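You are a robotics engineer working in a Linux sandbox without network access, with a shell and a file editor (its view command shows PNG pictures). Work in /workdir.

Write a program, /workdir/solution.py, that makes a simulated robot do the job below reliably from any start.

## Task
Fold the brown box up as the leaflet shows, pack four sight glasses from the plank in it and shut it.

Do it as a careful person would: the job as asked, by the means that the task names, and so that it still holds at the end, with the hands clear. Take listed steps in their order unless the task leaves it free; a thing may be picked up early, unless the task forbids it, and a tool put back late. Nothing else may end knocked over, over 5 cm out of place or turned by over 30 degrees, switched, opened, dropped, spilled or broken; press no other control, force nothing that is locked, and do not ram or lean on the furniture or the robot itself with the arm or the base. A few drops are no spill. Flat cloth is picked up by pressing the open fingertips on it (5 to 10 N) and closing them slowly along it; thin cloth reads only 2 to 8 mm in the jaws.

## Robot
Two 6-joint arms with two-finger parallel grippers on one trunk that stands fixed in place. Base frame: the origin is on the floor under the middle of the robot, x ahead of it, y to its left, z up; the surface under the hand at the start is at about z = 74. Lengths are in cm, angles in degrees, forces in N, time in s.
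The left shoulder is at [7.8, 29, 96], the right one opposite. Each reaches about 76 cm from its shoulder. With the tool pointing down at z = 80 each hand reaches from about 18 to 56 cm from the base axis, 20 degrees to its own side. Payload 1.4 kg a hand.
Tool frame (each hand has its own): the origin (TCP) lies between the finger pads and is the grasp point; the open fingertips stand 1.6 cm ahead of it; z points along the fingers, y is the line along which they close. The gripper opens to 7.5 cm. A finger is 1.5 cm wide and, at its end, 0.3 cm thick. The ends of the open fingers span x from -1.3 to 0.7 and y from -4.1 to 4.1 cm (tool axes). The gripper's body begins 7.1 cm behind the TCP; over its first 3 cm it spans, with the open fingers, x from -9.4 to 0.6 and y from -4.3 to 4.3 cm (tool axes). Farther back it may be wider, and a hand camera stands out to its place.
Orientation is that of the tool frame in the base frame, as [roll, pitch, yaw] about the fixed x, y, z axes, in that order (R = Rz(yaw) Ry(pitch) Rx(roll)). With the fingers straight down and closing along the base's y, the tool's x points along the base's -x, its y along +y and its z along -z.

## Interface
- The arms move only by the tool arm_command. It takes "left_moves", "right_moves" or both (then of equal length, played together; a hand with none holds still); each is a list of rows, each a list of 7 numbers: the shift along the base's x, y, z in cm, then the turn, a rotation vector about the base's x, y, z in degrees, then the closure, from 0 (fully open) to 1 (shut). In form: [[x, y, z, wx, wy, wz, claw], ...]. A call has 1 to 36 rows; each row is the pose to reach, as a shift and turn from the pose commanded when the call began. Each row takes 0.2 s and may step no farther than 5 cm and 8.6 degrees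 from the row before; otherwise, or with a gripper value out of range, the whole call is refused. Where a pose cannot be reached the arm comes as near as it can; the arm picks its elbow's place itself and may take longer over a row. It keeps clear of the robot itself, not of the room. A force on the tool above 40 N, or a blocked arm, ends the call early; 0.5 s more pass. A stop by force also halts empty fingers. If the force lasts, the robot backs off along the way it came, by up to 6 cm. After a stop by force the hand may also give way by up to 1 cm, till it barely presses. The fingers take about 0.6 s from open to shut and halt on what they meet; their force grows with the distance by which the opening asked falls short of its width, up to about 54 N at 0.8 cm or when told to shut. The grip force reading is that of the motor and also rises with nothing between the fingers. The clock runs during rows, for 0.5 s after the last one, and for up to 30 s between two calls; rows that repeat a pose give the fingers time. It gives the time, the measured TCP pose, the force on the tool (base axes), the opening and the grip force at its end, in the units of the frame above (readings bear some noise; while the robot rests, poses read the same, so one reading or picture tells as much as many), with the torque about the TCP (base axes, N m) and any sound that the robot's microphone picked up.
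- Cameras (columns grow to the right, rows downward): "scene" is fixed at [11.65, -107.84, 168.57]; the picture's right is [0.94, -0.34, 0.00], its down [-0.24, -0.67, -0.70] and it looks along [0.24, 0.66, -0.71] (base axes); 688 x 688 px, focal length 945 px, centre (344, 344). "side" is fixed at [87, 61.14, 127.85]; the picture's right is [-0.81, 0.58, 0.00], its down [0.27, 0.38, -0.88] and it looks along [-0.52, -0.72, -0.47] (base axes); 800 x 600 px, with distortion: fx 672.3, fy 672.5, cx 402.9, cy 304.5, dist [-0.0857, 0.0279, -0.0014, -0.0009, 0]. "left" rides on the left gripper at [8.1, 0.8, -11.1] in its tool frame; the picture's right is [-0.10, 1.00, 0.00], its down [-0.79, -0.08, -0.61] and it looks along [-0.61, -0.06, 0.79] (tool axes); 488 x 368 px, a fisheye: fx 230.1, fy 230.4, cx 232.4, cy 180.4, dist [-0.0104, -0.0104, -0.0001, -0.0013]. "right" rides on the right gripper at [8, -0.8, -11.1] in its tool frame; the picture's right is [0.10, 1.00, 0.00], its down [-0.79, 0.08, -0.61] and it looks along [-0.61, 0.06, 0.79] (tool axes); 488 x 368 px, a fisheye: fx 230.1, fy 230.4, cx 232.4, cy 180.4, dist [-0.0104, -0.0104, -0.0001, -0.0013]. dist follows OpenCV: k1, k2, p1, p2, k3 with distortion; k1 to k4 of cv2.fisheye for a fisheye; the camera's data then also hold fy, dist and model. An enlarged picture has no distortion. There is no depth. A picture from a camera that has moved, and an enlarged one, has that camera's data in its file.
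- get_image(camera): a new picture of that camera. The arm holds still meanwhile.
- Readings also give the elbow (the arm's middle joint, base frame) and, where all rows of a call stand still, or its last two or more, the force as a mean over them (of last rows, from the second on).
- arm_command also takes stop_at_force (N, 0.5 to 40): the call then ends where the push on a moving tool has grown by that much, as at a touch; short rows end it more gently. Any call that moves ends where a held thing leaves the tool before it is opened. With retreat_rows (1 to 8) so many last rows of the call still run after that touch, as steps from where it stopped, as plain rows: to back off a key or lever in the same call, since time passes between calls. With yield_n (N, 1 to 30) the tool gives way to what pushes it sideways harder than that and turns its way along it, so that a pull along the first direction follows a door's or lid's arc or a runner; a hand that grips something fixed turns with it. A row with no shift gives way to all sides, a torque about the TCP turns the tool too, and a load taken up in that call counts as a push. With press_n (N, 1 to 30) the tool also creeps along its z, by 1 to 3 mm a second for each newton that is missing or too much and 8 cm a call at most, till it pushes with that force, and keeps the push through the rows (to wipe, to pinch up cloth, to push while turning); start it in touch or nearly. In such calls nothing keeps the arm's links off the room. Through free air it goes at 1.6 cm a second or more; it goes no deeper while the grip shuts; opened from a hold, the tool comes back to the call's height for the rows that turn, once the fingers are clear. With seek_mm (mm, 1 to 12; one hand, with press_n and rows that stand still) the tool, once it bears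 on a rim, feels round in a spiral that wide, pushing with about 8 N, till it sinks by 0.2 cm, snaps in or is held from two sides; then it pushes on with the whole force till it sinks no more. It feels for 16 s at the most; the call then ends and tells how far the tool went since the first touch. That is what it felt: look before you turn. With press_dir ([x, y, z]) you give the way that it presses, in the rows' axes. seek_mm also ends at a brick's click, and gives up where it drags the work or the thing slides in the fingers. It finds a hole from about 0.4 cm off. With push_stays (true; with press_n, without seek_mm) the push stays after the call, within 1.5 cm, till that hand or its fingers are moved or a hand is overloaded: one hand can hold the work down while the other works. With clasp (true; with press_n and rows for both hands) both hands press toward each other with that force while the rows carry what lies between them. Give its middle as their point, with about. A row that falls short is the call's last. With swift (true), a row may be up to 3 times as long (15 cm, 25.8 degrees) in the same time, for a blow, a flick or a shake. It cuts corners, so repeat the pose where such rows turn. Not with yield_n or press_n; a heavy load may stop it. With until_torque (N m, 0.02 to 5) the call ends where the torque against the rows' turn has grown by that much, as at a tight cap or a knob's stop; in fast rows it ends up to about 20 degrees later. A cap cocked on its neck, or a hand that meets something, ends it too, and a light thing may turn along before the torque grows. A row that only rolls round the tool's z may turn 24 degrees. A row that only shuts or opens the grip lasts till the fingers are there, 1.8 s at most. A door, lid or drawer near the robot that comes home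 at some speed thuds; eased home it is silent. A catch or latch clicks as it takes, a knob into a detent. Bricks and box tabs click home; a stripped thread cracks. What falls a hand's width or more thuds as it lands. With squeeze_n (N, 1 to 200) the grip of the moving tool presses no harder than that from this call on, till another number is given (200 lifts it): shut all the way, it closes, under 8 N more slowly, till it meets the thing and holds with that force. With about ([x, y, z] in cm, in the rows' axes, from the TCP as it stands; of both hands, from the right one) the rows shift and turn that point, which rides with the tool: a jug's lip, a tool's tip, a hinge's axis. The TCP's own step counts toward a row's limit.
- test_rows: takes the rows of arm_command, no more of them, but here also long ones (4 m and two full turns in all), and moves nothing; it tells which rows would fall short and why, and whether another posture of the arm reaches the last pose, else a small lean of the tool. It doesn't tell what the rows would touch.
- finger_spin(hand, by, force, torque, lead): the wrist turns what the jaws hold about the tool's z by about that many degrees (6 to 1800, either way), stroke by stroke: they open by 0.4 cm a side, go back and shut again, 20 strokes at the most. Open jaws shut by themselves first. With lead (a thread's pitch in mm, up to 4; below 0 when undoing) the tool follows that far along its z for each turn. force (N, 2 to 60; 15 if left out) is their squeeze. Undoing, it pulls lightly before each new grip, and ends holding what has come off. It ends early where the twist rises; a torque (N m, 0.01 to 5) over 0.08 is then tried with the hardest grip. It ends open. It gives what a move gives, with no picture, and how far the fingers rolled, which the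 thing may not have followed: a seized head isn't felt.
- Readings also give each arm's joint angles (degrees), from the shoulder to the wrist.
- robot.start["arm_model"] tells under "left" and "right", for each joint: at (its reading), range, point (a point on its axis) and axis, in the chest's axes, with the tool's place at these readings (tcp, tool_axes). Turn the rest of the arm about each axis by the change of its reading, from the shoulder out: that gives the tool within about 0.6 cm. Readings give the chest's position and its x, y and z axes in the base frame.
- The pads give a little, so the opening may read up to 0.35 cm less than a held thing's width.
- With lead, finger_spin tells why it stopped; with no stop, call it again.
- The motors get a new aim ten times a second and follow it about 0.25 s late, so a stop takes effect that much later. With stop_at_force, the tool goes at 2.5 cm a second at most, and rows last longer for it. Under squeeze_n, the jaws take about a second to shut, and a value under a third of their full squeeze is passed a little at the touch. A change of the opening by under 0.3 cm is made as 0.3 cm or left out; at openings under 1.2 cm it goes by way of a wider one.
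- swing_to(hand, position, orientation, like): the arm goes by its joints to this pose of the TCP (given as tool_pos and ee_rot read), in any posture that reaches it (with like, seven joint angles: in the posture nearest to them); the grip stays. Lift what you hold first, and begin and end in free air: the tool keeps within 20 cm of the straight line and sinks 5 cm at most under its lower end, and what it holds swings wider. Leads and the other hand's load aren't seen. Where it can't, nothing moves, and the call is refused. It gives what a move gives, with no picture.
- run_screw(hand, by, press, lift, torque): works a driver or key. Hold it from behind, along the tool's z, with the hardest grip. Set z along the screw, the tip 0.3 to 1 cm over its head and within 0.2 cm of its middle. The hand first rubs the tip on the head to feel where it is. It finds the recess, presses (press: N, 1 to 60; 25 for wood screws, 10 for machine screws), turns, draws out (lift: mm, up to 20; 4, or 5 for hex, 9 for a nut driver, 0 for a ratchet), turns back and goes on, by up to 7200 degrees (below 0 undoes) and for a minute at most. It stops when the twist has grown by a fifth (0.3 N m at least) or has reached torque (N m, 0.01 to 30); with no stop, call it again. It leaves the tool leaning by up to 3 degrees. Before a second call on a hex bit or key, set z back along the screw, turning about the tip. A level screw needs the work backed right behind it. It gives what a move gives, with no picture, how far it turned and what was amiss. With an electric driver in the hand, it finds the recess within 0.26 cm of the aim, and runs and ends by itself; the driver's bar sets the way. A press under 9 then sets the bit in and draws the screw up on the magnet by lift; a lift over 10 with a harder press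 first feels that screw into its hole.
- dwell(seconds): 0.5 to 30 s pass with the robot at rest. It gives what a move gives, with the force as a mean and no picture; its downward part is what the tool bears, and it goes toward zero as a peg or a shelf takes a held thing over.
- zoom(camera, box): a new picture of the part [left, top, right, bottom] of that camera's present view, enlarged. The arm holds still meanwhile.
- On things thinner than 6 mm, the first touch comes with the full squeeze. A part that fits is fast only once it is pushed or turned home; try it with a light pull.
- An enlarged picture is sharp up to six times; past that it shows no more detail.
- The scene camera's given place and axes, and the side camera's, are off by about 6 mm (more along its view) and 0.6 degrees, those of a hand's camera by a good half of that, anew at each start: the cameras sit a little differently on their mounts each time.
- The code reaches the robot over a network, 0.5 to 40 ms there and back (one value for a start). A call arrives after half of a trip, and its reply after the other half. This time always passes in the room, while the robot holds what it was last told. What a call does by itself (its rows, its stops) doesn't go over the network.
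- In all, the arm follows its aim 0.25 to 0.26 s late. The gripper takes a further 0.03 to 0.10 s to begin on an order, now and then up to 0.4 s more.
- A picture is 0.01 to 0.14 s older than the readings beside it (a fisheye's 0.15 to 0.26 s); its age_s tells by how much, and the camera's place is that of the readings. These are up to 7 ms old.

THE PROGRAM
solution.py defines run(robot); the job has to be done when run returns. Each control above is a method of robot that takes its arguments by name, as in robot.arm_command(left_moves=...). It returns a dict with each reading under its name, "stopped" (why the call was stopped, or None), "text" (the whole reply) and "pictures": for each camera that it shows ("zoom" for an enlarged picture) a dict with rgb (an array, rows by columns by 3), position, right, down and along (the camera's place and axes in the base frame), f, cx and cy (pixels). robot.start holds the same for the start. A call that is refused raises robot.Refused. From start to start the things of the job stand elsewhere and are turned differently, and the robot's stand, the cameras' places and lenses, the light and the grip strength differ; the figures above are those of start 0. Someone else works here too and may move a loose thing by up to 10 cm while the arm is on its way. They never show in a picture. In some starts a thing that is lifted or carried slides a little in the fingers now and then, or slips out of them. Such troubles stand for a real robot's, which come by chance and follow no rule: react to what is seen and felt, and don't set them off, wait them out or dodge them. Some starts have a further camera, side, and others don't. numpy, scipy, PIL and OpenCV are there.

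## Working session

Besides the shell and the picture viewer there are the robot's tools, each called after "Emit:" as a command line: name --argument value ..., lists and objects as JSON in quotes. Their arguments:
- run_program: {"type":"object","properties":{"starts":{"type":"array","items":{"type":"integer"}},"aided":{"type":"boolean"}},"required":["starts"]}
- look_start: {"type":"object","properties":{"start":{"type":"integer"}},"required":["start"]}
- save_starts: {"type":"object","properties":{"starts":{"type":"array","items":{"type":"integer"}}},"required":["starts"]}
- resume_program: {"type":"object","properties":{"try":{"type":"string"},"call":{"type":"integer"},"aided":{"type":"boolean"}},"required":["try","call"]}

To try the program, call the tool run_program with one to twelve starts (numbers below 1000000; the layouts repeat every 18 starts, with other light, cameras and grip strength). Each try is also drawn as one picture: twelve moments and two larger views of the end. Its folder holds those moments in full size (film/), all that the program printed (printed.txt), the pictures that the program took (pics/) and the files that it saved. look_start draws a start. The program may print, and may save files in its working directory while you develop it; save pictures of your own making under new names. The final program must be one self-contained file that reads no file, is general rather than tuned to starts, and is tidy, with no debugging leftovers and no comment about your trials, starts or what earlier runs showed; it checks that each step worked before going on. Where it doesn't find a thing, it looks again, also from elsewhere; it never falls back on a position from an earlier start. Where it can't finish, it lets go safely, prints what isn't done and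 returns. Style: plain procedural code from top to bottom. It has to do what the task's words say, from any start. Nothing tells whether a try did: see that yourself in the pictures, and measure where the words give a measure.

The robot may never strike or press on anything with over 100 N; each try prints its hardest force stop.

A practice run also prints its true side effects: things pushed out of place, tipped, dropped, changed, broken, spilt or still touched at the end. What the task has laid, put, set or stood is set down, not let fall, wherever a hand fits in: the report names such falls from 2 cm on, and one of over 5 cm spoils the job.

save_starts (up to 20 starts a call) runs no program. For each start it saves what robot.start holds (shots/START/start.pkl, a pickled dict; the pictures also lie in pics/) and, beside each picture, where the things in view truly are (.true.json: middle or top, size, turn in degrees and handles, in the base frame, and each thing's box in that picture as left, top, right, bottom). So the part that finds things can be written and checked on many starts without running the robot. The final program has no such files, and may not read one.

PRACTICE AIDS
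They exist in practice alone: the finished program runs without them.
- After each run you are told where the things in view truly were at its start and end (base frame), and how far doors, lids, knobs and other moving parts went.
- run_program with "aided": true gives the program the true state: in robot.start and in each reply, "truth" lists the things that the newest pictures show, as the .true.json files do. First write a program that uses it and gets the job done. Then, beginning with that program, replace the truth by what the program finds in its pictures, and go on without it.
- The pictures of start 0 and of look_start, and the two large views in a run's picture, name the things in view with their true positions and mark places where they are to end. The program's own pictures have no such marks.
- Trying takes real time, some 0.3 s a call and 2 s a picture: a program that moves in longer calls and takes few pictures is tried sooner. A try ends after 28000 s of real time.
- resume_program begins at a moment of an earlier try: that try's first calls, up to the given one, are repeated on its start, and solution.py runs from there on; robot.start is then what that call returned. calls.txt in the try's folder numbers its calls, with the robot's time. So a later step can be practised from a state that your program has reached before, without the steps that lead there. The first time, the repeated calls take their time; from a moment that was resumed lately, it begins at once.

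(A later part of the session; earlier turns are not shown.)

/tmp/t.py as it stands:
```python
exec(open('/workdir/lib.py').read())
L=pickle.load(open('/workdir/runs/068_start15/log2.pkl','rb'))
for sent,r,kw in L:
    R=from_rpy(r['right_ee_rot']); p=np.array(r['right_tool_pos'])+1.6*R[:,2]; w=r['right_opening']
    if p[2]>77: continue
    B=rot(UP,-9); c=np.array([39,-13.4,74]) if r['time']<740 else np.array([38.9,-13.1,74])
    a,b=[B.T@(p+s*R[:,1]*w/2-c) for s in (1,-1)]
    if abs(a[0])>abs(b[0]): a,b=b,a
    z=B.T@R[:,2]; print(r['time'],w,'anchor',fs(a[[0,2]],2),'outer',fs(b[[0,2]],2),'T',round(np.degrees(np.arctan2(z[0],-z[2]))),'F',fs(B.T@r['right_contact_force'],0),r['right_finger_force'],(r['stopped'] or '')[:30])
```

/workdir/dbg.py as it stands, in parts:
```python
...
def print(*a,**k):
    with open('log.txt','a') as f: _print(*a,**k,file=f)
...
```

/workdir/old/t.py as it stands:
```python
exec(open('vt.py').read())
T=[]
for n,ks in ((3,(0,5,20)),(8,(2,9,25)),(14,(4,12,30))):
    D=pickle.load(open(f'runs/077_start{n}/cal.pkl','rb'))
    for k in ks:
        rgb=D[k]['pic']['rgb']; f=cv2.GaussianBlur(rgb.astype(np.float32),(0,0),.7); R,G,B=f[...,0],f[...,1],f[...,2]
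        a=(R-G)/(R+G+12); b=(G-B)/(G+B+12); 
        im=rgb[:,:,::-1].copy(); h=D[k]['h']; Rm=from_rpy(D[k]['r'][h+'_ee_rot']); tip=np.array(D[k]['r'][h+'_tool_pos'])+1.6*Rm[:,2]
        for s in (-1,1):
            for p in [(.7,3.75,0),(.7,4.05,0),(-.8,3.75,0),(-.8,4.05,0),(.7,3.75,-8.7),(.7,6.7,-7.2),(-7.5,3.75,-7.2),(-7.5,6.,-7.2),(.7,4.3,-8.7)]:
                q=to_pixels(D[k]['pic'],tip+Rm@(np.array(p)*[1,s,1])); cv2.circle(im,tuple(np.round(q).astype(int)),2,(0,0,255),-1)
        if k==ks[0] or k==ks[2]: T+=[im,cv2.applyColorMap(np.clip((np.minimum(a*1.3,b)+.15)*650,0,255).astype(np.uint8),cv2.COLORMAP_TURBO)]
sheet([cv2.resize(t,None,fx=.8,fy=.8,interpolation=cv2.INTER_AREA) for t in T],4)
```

```bash
cd /workdir && for s in 36 41 42 38 49; do echo "## $s"; grep -E "roll_front" runs/103_start$s/trace.txt | head -22 | sed -E 's/succeeds:[0-9]+ //; s/make_front:[0-9]+ //' | cut -c1-175 | tail -n +9; done
```

```text
## 36
440 arm_command roll_front:1299 hover:779 go:773 l 37.1 2.3 86.1 F 0 0 1 w 0.0 g 41.3 | r 46.0 -26.0 76.8 F -1 -1 0 w 0.21 g 53.9
441 arm_command roll_front:1299 hover:781 trim:329 l 37.1 2.1 85.9 F 0 0 2 w 0.0 g 41.4 | r 46.0 -26.0 76.8 F -2 -0 1 w 0.21 g 53.8
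442 arm_command roll_front:1300 l 37.1 2.1 85.9 F 1 1 2 w 0.0 g 41.3 | r 45.9 -27.0 78.2 F -2 2 3 w 0.21 g 54.6
443 arm_command roll_front:1301 l 36.5 1.4 79.3 F -1 1 0 w 0.0 g 41.1 | r 45.9 -27.0 78.3 F -3 1 2 w 0.21 g 54.7
444 arm_command roll_front:1302 trim:329 l 37.3 0.9 80.2 F 0 1 1 w 0.0 g 41.3 | r 45.9 -27.0 78.3 F -2 2 1 w 0.21 g 54.6
445 arm_command roll_front:1302 trim:329 l 37.2 1.0 80.1 F -0 -0 1 w 0.0 g 42.0 | r 45.9 -27.0 78.3 F -3 0 2 w 0.21 g 54.0
446 arm_command roll_front:1302 trim:329 l 36.9 1.1 79.8 F 0 0 1 w 0.0 g 41.7 | r 45.9 -27.0 78.3 F -2 0 2 w 0.21 g 53.8
447 arm_command roll_front:1303 l 35.9 -4.5 79.6 F -2 1 2 w 0.0 g 41.3 | r 45.9 -27.0 78.3 F -2 -0 2 w 0.21 g 53.6
448 arm_command roll_front:1304 l 35.7 -6.6 81.5 F 2 1 -3 w 0.0 g 42.0 | r 45.8 -25.4 76.9 F -3 -3 6 w 0.23 g 54.4
449 arm_command roll_front:1306 l 35.4 -7.8 82.2 F 1 3 -3 w 0.0 g 41.4 | r 45.8 -25.4 76.9 F -4 -2 6 w 0.23 g 54.5
450 arm_command roll_front:1306 l 35.2 -9.2 82.7 F -0 3 -1 w 0.0 g 41.3 | r 45.8 -25.4 76.9 F -3 -3 6 w 0.23 g 54.4
451 arm_command roll_front:1306 l 35.0 -10.6 83.0 F -0 5 1 w 0.0 g 41.3 | r 45.8 -25.4 76.9 F -3 -2 5 w 0.23 g 53.6
452 arm_command roll_front:1310 l 34.7 -10.4 82.5 F -2 3 -0 w 0.0 g 41.4 | r 45.0 -25.5 76.7 F 2 -2 4 w 0.21 g 54.0
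453 get_image roll_front:1311 peek:1828 
## 41
561 arm_command roll_front:1299 hover:779 go:773 l 41.6 8.6 86.2 F -1 -0 1 w 0.0 g 39.6 | r 44.4 -20.7 76.8 F -2 -1 3 w 0.23 g 50.6
562 arm_command roll_front:1299 hover:781 trim:329 l 41.6 8.6 85.7 F -3 1 1 w 0.0 g 39.0 | r 44.4 -20.7 76.8 F -2 -1 2 w 0.23 g 50.8
563 arm_command roll_front:1299 hover:781 trim:329 l 41.5 8.5 85.8 F -1 -0 -1 w 0.0 g 39.1 | r 44.4 -20.7 76.8 F -1 0 2 w 0.23 g 51.2
564 arm_command roll_front:1299 hover:781 trim:329 l 41.5 8.5 85.8 F -0 -0 -2 w 0.0 g 39.4 | r 44.4 -20.7 76.8 F -1 -0 2 w 0.23 g 50.8
565 arm_command roll_front:1300 l 41.5 8.5 85.8 F -0 1 -1 w 0.0 g 39.1 | r 44.1 -21.7 77.9 F -2 1 4 w 0.23 g 51.4
566 arm_command roll_front:1301 l 40.9 7.6 79.9 F 1 1 1 w 0.0 g 39.1 | r 44.1 -21.7 77.9 F -4 1 4 w 0.23 g 51.5
567 arm_command roll_front:1302 trim:329 l 41.6 7.4 79.9 F -2 1 2 w 0.0 g 39.0 | r 44.1 -21.7 77.9 F -2 0 4 w 0.23 g 50.5
568 arm_command roll_front:1302 trim:329 l 41.4 7.5 79.8 F -0 0 -1 w 0.0 g 39.7 | r 44.1 -21.7 77.9 F -2 0 4 w 0.23 g 50.9
569 arm_command roll_front:1302 trim:329 l 41.1 7.5 79.7 F 1 -0 -1 w 0.0 g 39.6 | r 44.1 -21.7 77.9 F -2 1 4 w 0.23 g 51.1
570 arm_command roll_front:1303 l 39.0 2.1 79.8 F -2 0 2 w 0.0 g 38.9 | r 44.1 -21.7 77.9 F -2 0 4 w 0.23 g 50.7
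571 arm_command roll_front:1304 l 38.3 -0.1 81.9 F 2 1 -3 w 0.0 g 39.1 | r 44.6 -20.0 76.7 F -2 -3 8 w 0.23 g 51.4
572 arm_command roll_front:1306 l 37.7 -1.2 82.5 F 2 3 -4 w 0.0 g 39.8 | r 44.6 -20.0 76.7 F -2 -3 7 w 0.23 g 51.1
573 arm_command roll_front:1306 l 37.2 -2.4 82.8 F 3 3 -0 w 0.0 g 39.0 | r 44.6 -20.0 76.7 F -2 -3 8 w 0.23 g 50.8
574 arm_command roll_front:1306 l 36.7 -3.8 83.1 F -1 4 0 w 0.0 g 39.1 | r 44.6 -20.0 76.7 F -4 -2 6 w 0.23 g 51.2
## 42
669 arm_command roll_front:1299 hover:779 go:773 l 36.3 6.6 83.5 F 1 0 1 w 0.0 g 45.3 | r 47.7 -21.1 76.8 F -3 -0 1 w 0.19 g 60.0
670 arm_command roll_front:1300 l 36.3 6.6 83.5 F 0 1 1 w 0.0 g 45.7 | r 47.4 -22.3 77.7 F -2 1 5 w 0.19 g 60.4
671 arm_command roll_front:1301 l 35.7 5.9 76.9 F -0 0 1 w 0.0 g 45.4 | r 47.4 -22.3 77.7 F -1 1 4 w 0.19 g 59.6
672 arm_command roll_front:1302 trim:329 l 36.9 5.3 77.6 F 0 0 1 w 0.0 g 45.1 | r 47.4 -22.3 77.7 F -2 -0 4 w 0.19 g 60.3
673 arm_command roll_front:1302 trim:329 l 36.3 5.4 77.3 F -0 0 2 w 0.0 g 45.3 | r 47.4 -22.3 77.7 F -1 1 4 w 0.19 g 60.1
674 arm_command roll_front:1302 trim:329 l 36.0 5.6 77.1 F 0 -1 -0 w 0.0 g 45.1 | r 47.4 -22.3 77.7 F -2 1 3 w 0.19 g 59.8
675 arm_command roll_front:1303 l 35.9 0.2 76.8 F -1 2 2 w 0.0 g 45.4 | r 47.4 -22.3 77.7 F -2 0 3 w 0.19 g 59.6
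676 arm_command roll_front:1304 l 35.8 -1.9 78.6 F 1 3 -3 w 0.0 g 45.9 | r 47.6 -20.4 76.8 F -2 -4 7 w 0.21 g 59.9
677 arm_command roll_front:1306 l 35.6 -3.0 79.3 F -0 3 -3 w 0.0 g 45.3 | r 47.6 -20.4 76.8 F -3 -4 6 w 0.21 g 60.1
678 arm_command roll_front:1306 l 35.5 -4.3 79.7 F -1 3 -0 w 0.0 g 45.6 | r 47.6 -20.4 76.8 F -2 -4 7 w 0.21 g 60.0
679 arm_command roll_front:1306 l 35.5 -5.7 79.9 F -2 4 0 w 0.0 g 45.0 | r 47.6 -20.4 76.8 F -2 -3 6 w 0.21 g 59.8
680 arm_command roll_front:1310 l 35.0 -5.2 79.2 F -1 4 -2 w 0.0 g 45.2 | r 46.8 -20.4 77.0 F 1 -4 6 w 0.21 g 59.8
681 get_image roll_front:1311 peek:1828 
682 arm_command roll_front:1312 l 35.1 -5.7 78.3 F -6 15 15 w 5.18 g 0.1 | r 48.0 -21.4 77.1 F 2 -6 4 w 0.26 g 59.6
## 38
497 arm_command roll_front:1294 pinch_side:1037 pinch:1020 trim:329 l 34.1 11.5 97.0 F 0 1 -1 w 7.46 g 0.2 | r 46.5 -23.3 76.4 F 3 0 -0 w 4.5 g 0.1
498 arm_command roll_front:1294 pinch_side:1037 pinch:1020 trim:329 l 34.1 11.5 97.0 F 1 1 0 w 7.46 g 0.2 | r 46.7 -23.2 76.5 F 0 -0 -2 w 4.5 g 0.1
499 arm_command roll_front:1294 pinch_side:1037 pinch:1021 l 34.1 11.5 97.1 F 0 0 -0 w 7.46 g 0.1 | r 46.7 -23.3 76.5 F 3 0 0 w 0.22 g 50.7
500 arm_command roll_front:1299 hover:779 go:773 l 36.1 5.5 85.0 F 1 1 2 w 0.0 g 28.0 | r 46.7 -23.3 76.6 F 2 0 0 w 0.22 g 51.2
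501 arm_command roll_front:1299 hover:781 trim:329 l 35.9 5.5 84.8 F 0 0 2 w 0.0 g 28.0 | r 46.7 -23.3 76.6 F 2 -0 -0 w 0.22 g 50.7
502 arm_command roll_front:1300 l 36.0 5.5 84.8 F 0 1 1 w 0.0 g 28.2 | r 46.3 -24.5 77.8 F -2 -0 3 w 0.22 g 50.7
503 arm_command roll_front:1301 l 35.4 4.8 78.4 F -1 1 2 w 0.0 g 28.8 | r 46.3 -24.5 77.8 F -0 -0 2 w 0.22 g 51.2
504 arm_command roll_front:1302 trim:329 l 36.4 4.4 79.1 F -1 0 2 w 0.0 g 28.3 | r 46.3 -24.5 77.8 F 0 -0 2 w 0.22 g 50.8
505 arm_command roll_front:1302 trim:329 l 36.3 4.3 79.0 F 1 0 1 w 0.0 g 28.5 | r 46.3 -24.5 77.8 F 0 -0 3 w 0.22 g 51.7
506 arm_command roll_front:1302 trim:329 l 35.9 4.5 78.7 F -0 -1 2 w 0.0 g 28.9 | r 46.3 -24.5 77.8 F 0 -0 2 w 0.22 g 51.0
507 arm_command roll_front:1303 l 35.2 -0.8 78.2 F -1 1 1 w 0.0 g 28.6 | r 46.3 -24.5 77.8 F -1 0 2 w 0.22 g 51.1
508 arm_command roll_front:1304 l 35.3 -3.1 80.2 F 0 2 -3 w 0.0 g 27.9 | r 46.2 -22.6 76.8 F -4 -2 5 w 0.22 g 50.9
509 arm_command roll_front:1306 l 35.1 -4.2 80.8 F 1 1 -3 w 0.0 g 28.0 | r 46.2 -22.6 76.8 F -3 -3 5 w 0.22 g 51.0
510 arm_command roll_front:1306 l 35.0 -5.5 81.3 F 1 3 -2 w 0.0 g 28.3 | r 46.2 -22.6 76.8 F -3 -2 5 w 0.22 g 51.4
## 49
547 arm_command roll_front:1294 pinch_side:1037 pinch:1020 trim:329 l 35.5 8.6 96.8 F 1 -0 -1 w 7.48 g 0.0 | r 46.7 -25.9 76.8 F -3 1 1 w 4.48 g 0.1
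548 arm_command roll_front:1294 pinch_side:1037 pinch:1021 l 35.5 8.6 96.8 F 1 0 -1 w 7.48 g 0.1 | r 46.8 -25.9 76.8 F -3 1 0 w 0.2 g 56.3
549 arm_command roll_front:1299 hover:779 go:773 l 36.6 2.2 85.2 F 1 0 1 w 0.0 g 42.0 | r 46.8 -25.9 76.8 F -2 -0 -1 w 0.2 g 56.3
550 arm_command roll_front:1300 l 36.6 2.2 85.2 F 0 0 1 w 0.0 g 41.6 | r 46.7 -27.1 78.2 F -4 1 3 w 0.2 g 56.2
551 arm_command roll_front:1301 l 36.1 1.5 78.5 F -1 1 1 w 0.0 g 41.7 | r 46.7 -27.1 78.2 F -3 0 4 w 0.2 g 56.0
552 arm_command roll_front:1302 trim:329 l 36.8 0.9 79.3 F -1 1 -1 w 0.0 g 41.6 | r 46.7 -27.1 78.2 F -2 0 3 w 0.2 g 55.9
553 arm_command roll_front:1302 trim:329 l 36.5 0.8 79.2 F 1 0 2 w 0.0 g 42.4 | r 46.7 -27.1 78.2 F -3 0 3 w 0.2 g 55.5
554 arm_command roll_front:1302 trim:329 l 36.4 1.0 79.0 F -1 -0 1 w 0.0 g 41.7 | r 46.7 -27.1 78.2 F -3 1 3 w 0.2 g 55.6
555 arm_command roll_front:1303 l 36.0 -4.3 78.9 F -0 1 2 w 0.0 g 42.2 | r 46.7 -27.1 78.2 F -2 1 3 w 0.2 g 56.3
556 arm_command roll_front:1304 l 35.8 -6.4 80.7 F 1 2 -3 w 0.0 g 42.0 | r 46.5 -25.6 76.7 F -5 -3 6 w 0.22 g 56.1
557 arm_command roll_front:1306 l 35.6 -8.0 81.5 F 1 3 -2 w 0.0 g 41.8 | r 46.5 -25.6 76.7 F -4 -3 4 w 0.22 g 57.0
558 arm_command roll_front:1306 l 35.5 -9.3 82.2 F 1 4 -0 w 0.0 g 42.1 | r 46.5 -25.6 76.7 F -4 -3 6 w 0.22 g 56.8
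559 arm_command roll_front:1306 l 35.1 -11.0 82.5 F -2 3 2 w 0.0 g 42.4 | r 46.5 -25.6 76.7 F -5 -3 6 w 0.22 g 55.9
560 arm_command roll_front:1310 l 35.1 -11.0 82.6 F 0 1 0 w 0.0 g 41.8 | r 45.8 -25.6 76.7 F 1 -2 2 w 0.2 g 55.8
```

```bash
cd /workdir && ls runs/103_start42/pics | sed -n 1,400p | tr '\n' ' ' | cut -c1-3000; cat t.py | head -60
```

```text
000_left.json 000_left.png 000_right.json 000_right.png 000_scene.json 000_scene.png 000_side.json 000_side.png 002_scene.json 002_scene.png 007_right.json 007_right.png 011_right.json 011_right.png 014_right.json 014_right.png 018_right.json 018_right.png 022_right.json 022_right.png 025_right.json 025_right.png 032_left.json 032_left.png 036_left.json 036_left.png 040_left.json 040_left.png 044_left.json 044_left.png 048_left.json 048_left.png 052_left.json 052_left.png 056_scene.json 056_scene.png 063_left.json 063_left.png 064_right.json 064_right.png 101_left.json 101_left.png 102_right.json 102_right.png 107_left.json 107_left.png 108_right.json 108_right.png 125_left.json 125_left.png 126_right.json 126_right.png 131_left.json 131_left.png 132_right.json 132_right.png 146_left.json 146_left.png 147_right.json 147_right.png 152_left.json 152_left.png 153_right.json 153_right.png 173_side.json 173_side.png 178_left.json 178_left.png 179_right.json 179_right.png 185_left.json 185_left.png 186_right.json 186_right.png 204_side.json 204_side.png 210_left.json 210_left.png 211_right.json 211_right.png 216_left.json 216_left.png 217_right.json 217_right.png 243_side.json 243_side.png 250_left.json 250_left.png 251_right.json 251_right.png 254_left.json 254_left.png 255_right.json 255_right.png 271_left.json 271_left.png 272_right.json 272_right.png 278_left.json 278_left.png 279_right.json 279_right.png 307_side.json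 307_side.png 313_left.json 313_left.png 314_right.json 314_right.png 317_left.json 317_left.png 318_right.json 318_right.png 342_side.json 342_side.png 347_left.json 347_left.png 348_right.json 348_right.png 353_left.json 353_left.png 354_right.json 354_right.png 364_left.json 364_left.png 365_right.json 365_right.png 369_left.json 369_left.png 370_right.json 370_right.png 401_left.json 401_left.png 402_right.json 402_right.png 406_left.json 406_left.png 407_right.json 407_right.png 427_side.json 427_side.png 431_left.json 431_left.png 432_right.json 432_right.png 436_left.json 436_left.png 437_right.json 437_right.png 463_side.json 463_side.png 469_left.json 469_left.png 470_right.json 470_right.png 474_left.json 474_left.png 475_right.json 475_right.png 489_left.json 489_left.png 490_right.json 490_right.png 494_left.json 494_left.png 495_right.json 495_right.png 525_side.json 525_side.png 530_left.json 530_left.png 531_right.json 531_right.png 536_left.json 536_left.png 537_right.json 537_right.png 565_side.json 565_side.png 569_left.json 569_left.png 570_right.json 570_right.png 575_left.json 575_left.png 576_right.json 576_right.png 593_left.json 593_left.png 594_right.json 594_right.png 600_left.json 600_left.png 601_right.json 601_right.png 627_side.json 627_side.png 632_left.json 632_left.png 633_right.json 633_right.png 638_left.json 638_left.png 639_right.json 639_right.png 649_left.json 649_left.png 650_right.json 650_right.png 654_left.json 654_left.png 655_right.json 655_right.png 661_side.json 661_side.png 666_side.json
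import os,glob,pickle,json,time,sys
for f in sorted(os.path.basename(g) for g in glob.glob('/workdir/p[1-9].py')): exec(compile(open('/workdir/'+f).read(),f,'exec'))
np.set_printoptions(precision=2,suppress=True,linewidth=170)
S.error={n:np.zeros(15) for n in (*HANDS,'scene')}
S.gain={}
FLAT=dict(x=0.,y=0.,z=0.,psi=0.,pitch=0.,roll=0.,**dict.fromkeys(PANELS,0.))
def fs(v,n=1): return ' '.join(f'{x:.{n}f}' for x in v)
def draw(view,x,txt='',s=1.):
    im=cv2.resize(view['picture']['rgb'][:,:,::-1],None,fx=s,fy=s,interpolation=cv2.INTER_CUBIC); i,px,n=outline(view,x)
    if len(i):
        ok,d=card_edges(view,px,n,2)
        for p,k in zip(px,ok): cv2.circle(im,tuple(np.round((p*s-.5)*8).astype(int)),6,(255,255,0) if k else (0,0,255),-1,shift=3)
    cv2.putText(im,txt,(5,im.shape[0]-8),0,.45,(0,255,255),1); return im
def sheet(T,c=4):
    h,w=T[0].shape[:2]; T=[cv2.resize(t,(w,h),interpolation=cv2.INTER_AREA) for t in T]
    T=T+[T[0]*0]*(-len(T)%c); cv2.imwrite('/workdir/view/a.png',np.vstack([np.hstack(T[i:i+c]) for i in range(0,len(T),c)]))
def shot(n):
    s=pickle.load(open(f'/workdir/shots/{n}/start.pkl','rb')); th={t['name']:t for f in glob.glob(f'/workdir/shots/{n}/pics/*.true.json') for t in json.load(open(f))['things']}
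    return s,th
def load(f,error=None):
    o=pickle.load(open(f,'rb')); S.error=error or o['error']; S.box=dict(o['box']); o['views']=[make_view(n,p,o['reading']) for n,p in o['views']]; return o
def load_cp(f):
    s,d=pickle.load(open(f,'rb')); vars(S).update(s); return d
def restore(f):
    S.clear=pickle.load(open(glob.glob(os.path.dirname(f)+'/cp*calibrate*')[0],'rb'))[0]['clear']; o=load(f); vars(S).update(o['state']); S.reading=o['reading']; return o
```

```bash
cd /workdir && python3 - <<'E'
import cv2,numpy as np,glob
T=[]
for s,n in ((42,681),(42,688),(41,576),(36,453),(38,513),(49,561)):
    f=glob.glob(f'runs/103_start{s}/pics/{n}_*.png')
    im=cv2.imread(f[0]); print(f,im.shape)
    h,w=im.shape[:2]
    im=im[int(h*.25):int(h*.75),int(w*.2):int(w*.75)]
    T.append(cv2.resize(im,(660,450),interpolation=cv2.INTER_CUBIC))
cv2.imwrite('view/a.png',np.vstack([np.hstack(T[i:i+2]) for i in (0,2,4)]))
E
```

```text
Traceback (most recent call last):
  File "<stdin>", line 5, in <module>
IndexError: list index out of range
```

View /workdir/view/a.png

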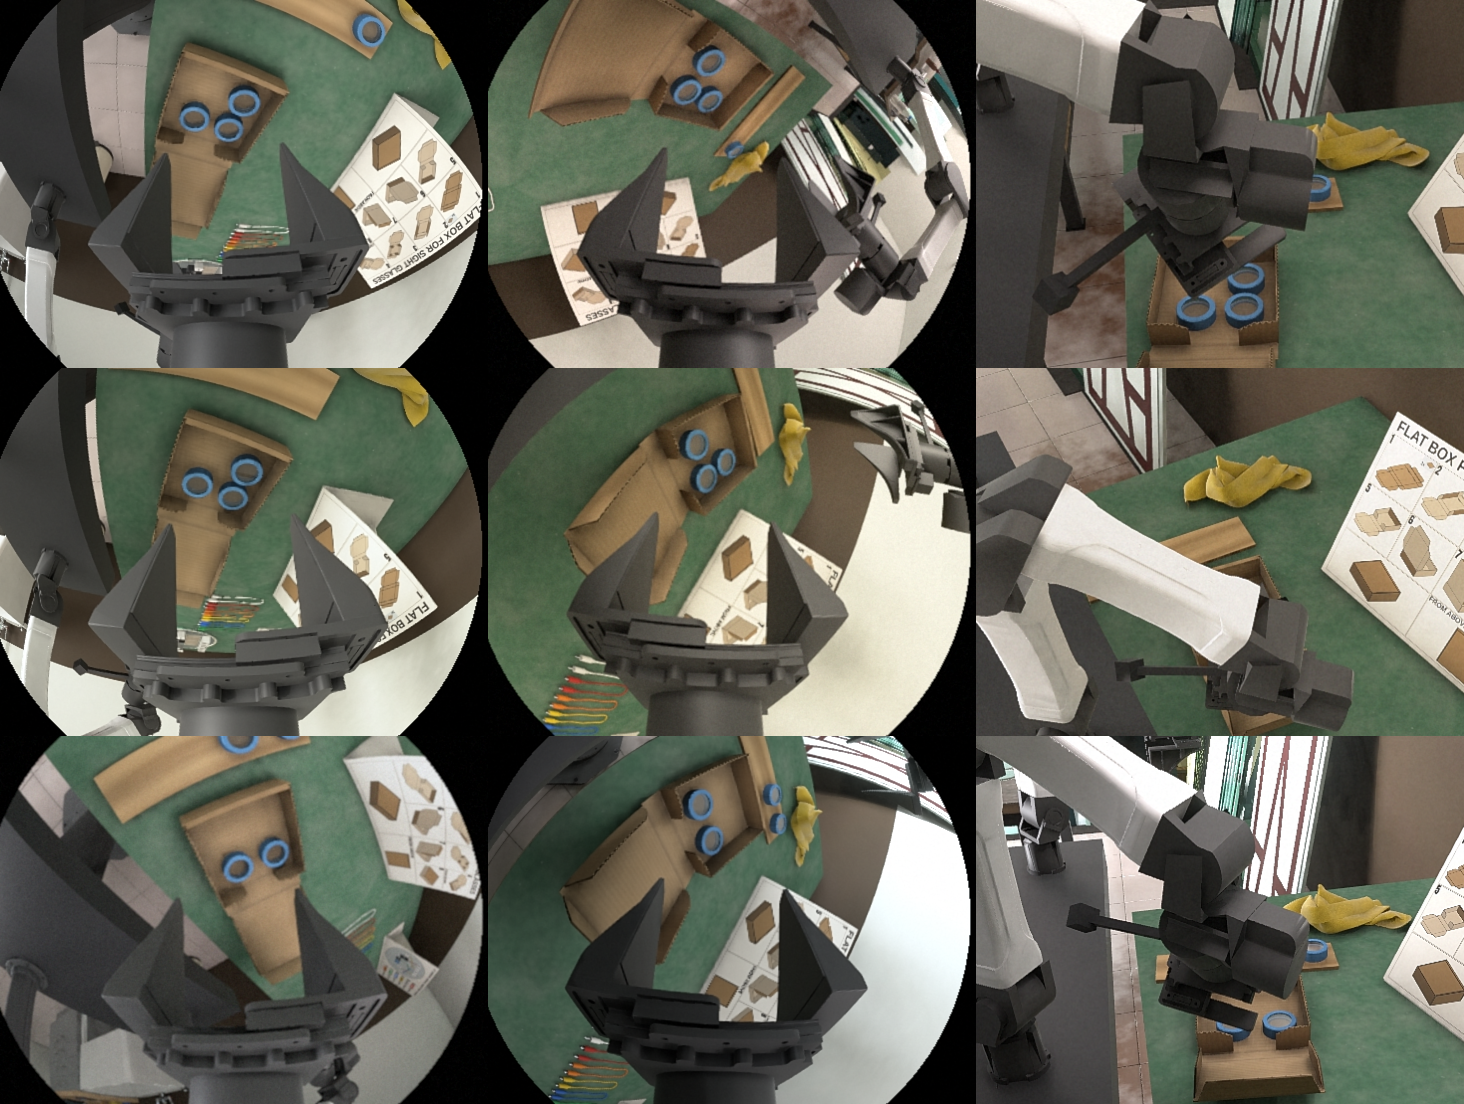

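```bash
cd /workdir && python3 - <<'E'
import cv2,numpy as np,glob,os
T=[]
for s,n in ((42,681),(42,688),(41,576),(36,453),(38,513),(49,561)):
    fs=sorted(glob.glob(f'runs/103_start{s}/pics/*_s*.png'),key=lambda f:abs(int(os.path.basename(f).split('_')[0])-n))
    f=fs[0]
    im=cv2.imread(f); print(f,im.shape)
    h,w=im.shape[:2]
    im=im[int(h*.25):int(h*.75),int(w*.2):int(w*.75)]
    T.append(cv2.resize(im,(660,450),interpolation=cv2.INTER_CUBIC))
cv2.imwrite('view/a.png',np.vstack([np.hstack(T[i:i+2]) for i in (0,2,4)]))
E
```

```text
runs/103_start42/pics/682_side.png (600, 800, 3)
runs/103_start42/pics/682_side.png (600, 800, 3)
runs/103_start41/pics/570_side.png (600, 800, 3)
runs/103_start36/pics/446_side.png (600, 800, 3)
runs/103_start38/pics/503_side.png (600, 800, 3)
runs/103_start49/pics/555_side.png (600, 800, 3)
```

```bash
cd /workdir && for s in 42 41 36 38 49; do ls runs/103_start$s/pics/*_side.png | xargs -n1 basename | tr '\n' ' '; echo; grep -n "get_image" runs/103_start$s/calls.txt | head -0; done; sed -n 668,684p runs/103_start42/calls.txt | cut -c1-200
```

```text
000_side.png 173_side.png 204_side.png 243_side.png 307_side.png 342_side.png 427_side.png 463_side.png 525_side.png 565_side.png 627_side.png 661_side.png 666_side.png 682_side.png 703_side.png 734_side.png 741_side.png 742_side.png 794_side.png 801_side.png 802_side.png 834_side.png 841_side.png 842_side.png 875_side.png 882_side.png 883_side.png 888_side.png 
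000_side.png 234_side.png 274_side.png 372_side.png 407_side.png 509_side.png 523_side.png 546_side.png 551_side.png 570_side.png 591_side.png 625_side.png 632_side.png 664_side.png 667_side.png 670_side.png 694_side.png 697_side.png 700_side.png 725_side.png 728_side.png 731_side.png 734_side.png 778_side.png 785_side.png 786_side.png 840_side.png 847_side.png 848_side.png 878_side.png 885_side.png 912_side.png 915_side.png 918_side.png 943_side.png 946_side.png 949_side.png 974_side.png 979_side.png 
000_side.png 154_side.png 193_side.png 252_side.png 346_side.png 387_side.png 425_side.png 429_side.png 446_side.png 467_side.png 500_side.png 507_side.png 508_side.png 566_side.png 573_side.png 599_side.png 602_side.png 605_side.png 611_side.png 664_side.png 671_side.png 672_side.png 706_side.png 713_side.png 714_side.png 719_side.png 
000_side.png 182_side.png 217_side.png 306_side.png 389_side.png 455_side.png 479_side.png 484_side.png 503_side.png 525_side.png 561_side.png 568_side.png 592_side.png 595_side.png 600_side.png 635_side.png 654_side.png 673_side.png 705_side.png 727_side.png 747_side.png 864_side.png 867_side.png 870_side.png 873_side.png 876_side.png 878_side.png 883_side.png 886_side.png 891_side.png 893_side.png 897_side.png 
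000_side.png 1003_side.png 1021_side.png 1023_side.png 1028_side.png 1036_side.png 1054_side.png 1057_side.png 1062_side.png 1070_side.png 1088_side.png 1090_side.png 1093_side.png 1101_side.png 1107_side.png 198_side.png 235_side.png 329_side.png 375_side.png 505_side.png 529_side.png 536_side.png 555_side.png 577_side.png 611_side.png 621_side.png 653_side.png 656_side.png 662_side.png 695_side.png 714_side.png 734_side.png 769_side.png 792_side.png 807_side.png 958_side.png 961_side.png 964_side.png 967_side.png 970_side.png 972_side.png 977_side.png 980_side.png 986_side.png 989_side.png 994_side.png 
668 897.0 s arm_command
669 901.2 s arm_command
670 903.0 s arm_command
671 903.9 s arm_command
672 904.9 s arm_command
673 905.6 s arm_command
674 906.4 s arm_command
675 908.1 s arm_command
676 910.7 s arm_command
677 911.9 s arm_command
678 913.0 s arm_command
679 914.2 s arm_command
680 915.1 s arm_command
681 915.1 s get_image
682 917.1 s arm_command
683 918.3 s arm_command
684 919.5 s arm_command
```

View /workdir/view/a.png

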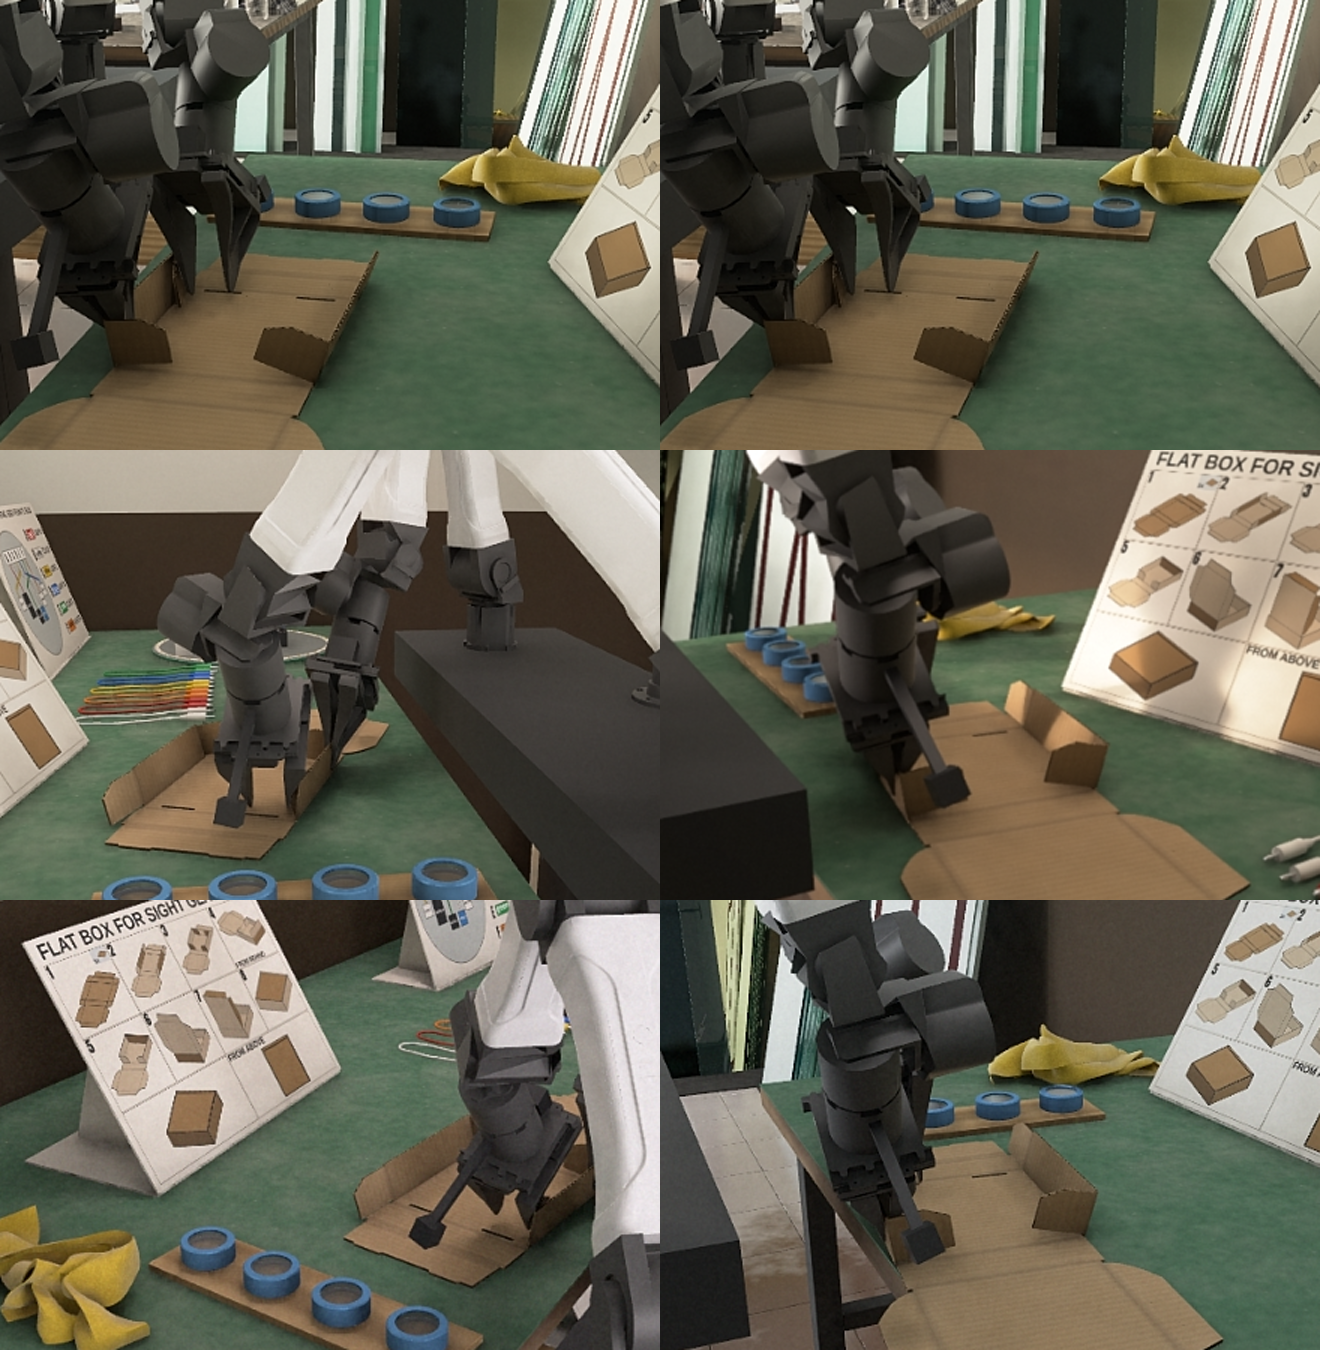

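```bash
cd /workdir && python3 - <<'E'
import cv2,numpy as np,glob,os
T=[]
for s,n in ((42,734),(42,741),(41,625),(41,632),(36,500),(49,611)):
    im=cv2.imread(f'runs/103_start{s}/pics/{n}_side.png')
    h,w=im.shape[:2]
    im=im[int(h*.25):int(h*.75),int(w*.2):int(w*.75)]
    T.append(cv2.resize(im,(660,450),interpolation=cv2.INTER_CUBIC))
cv2.imwrite('view/a.png',np.vstack([np.hstack(T[i:i+2]) for i in (0,2,4)]))
E
```

```text
(no output)
```

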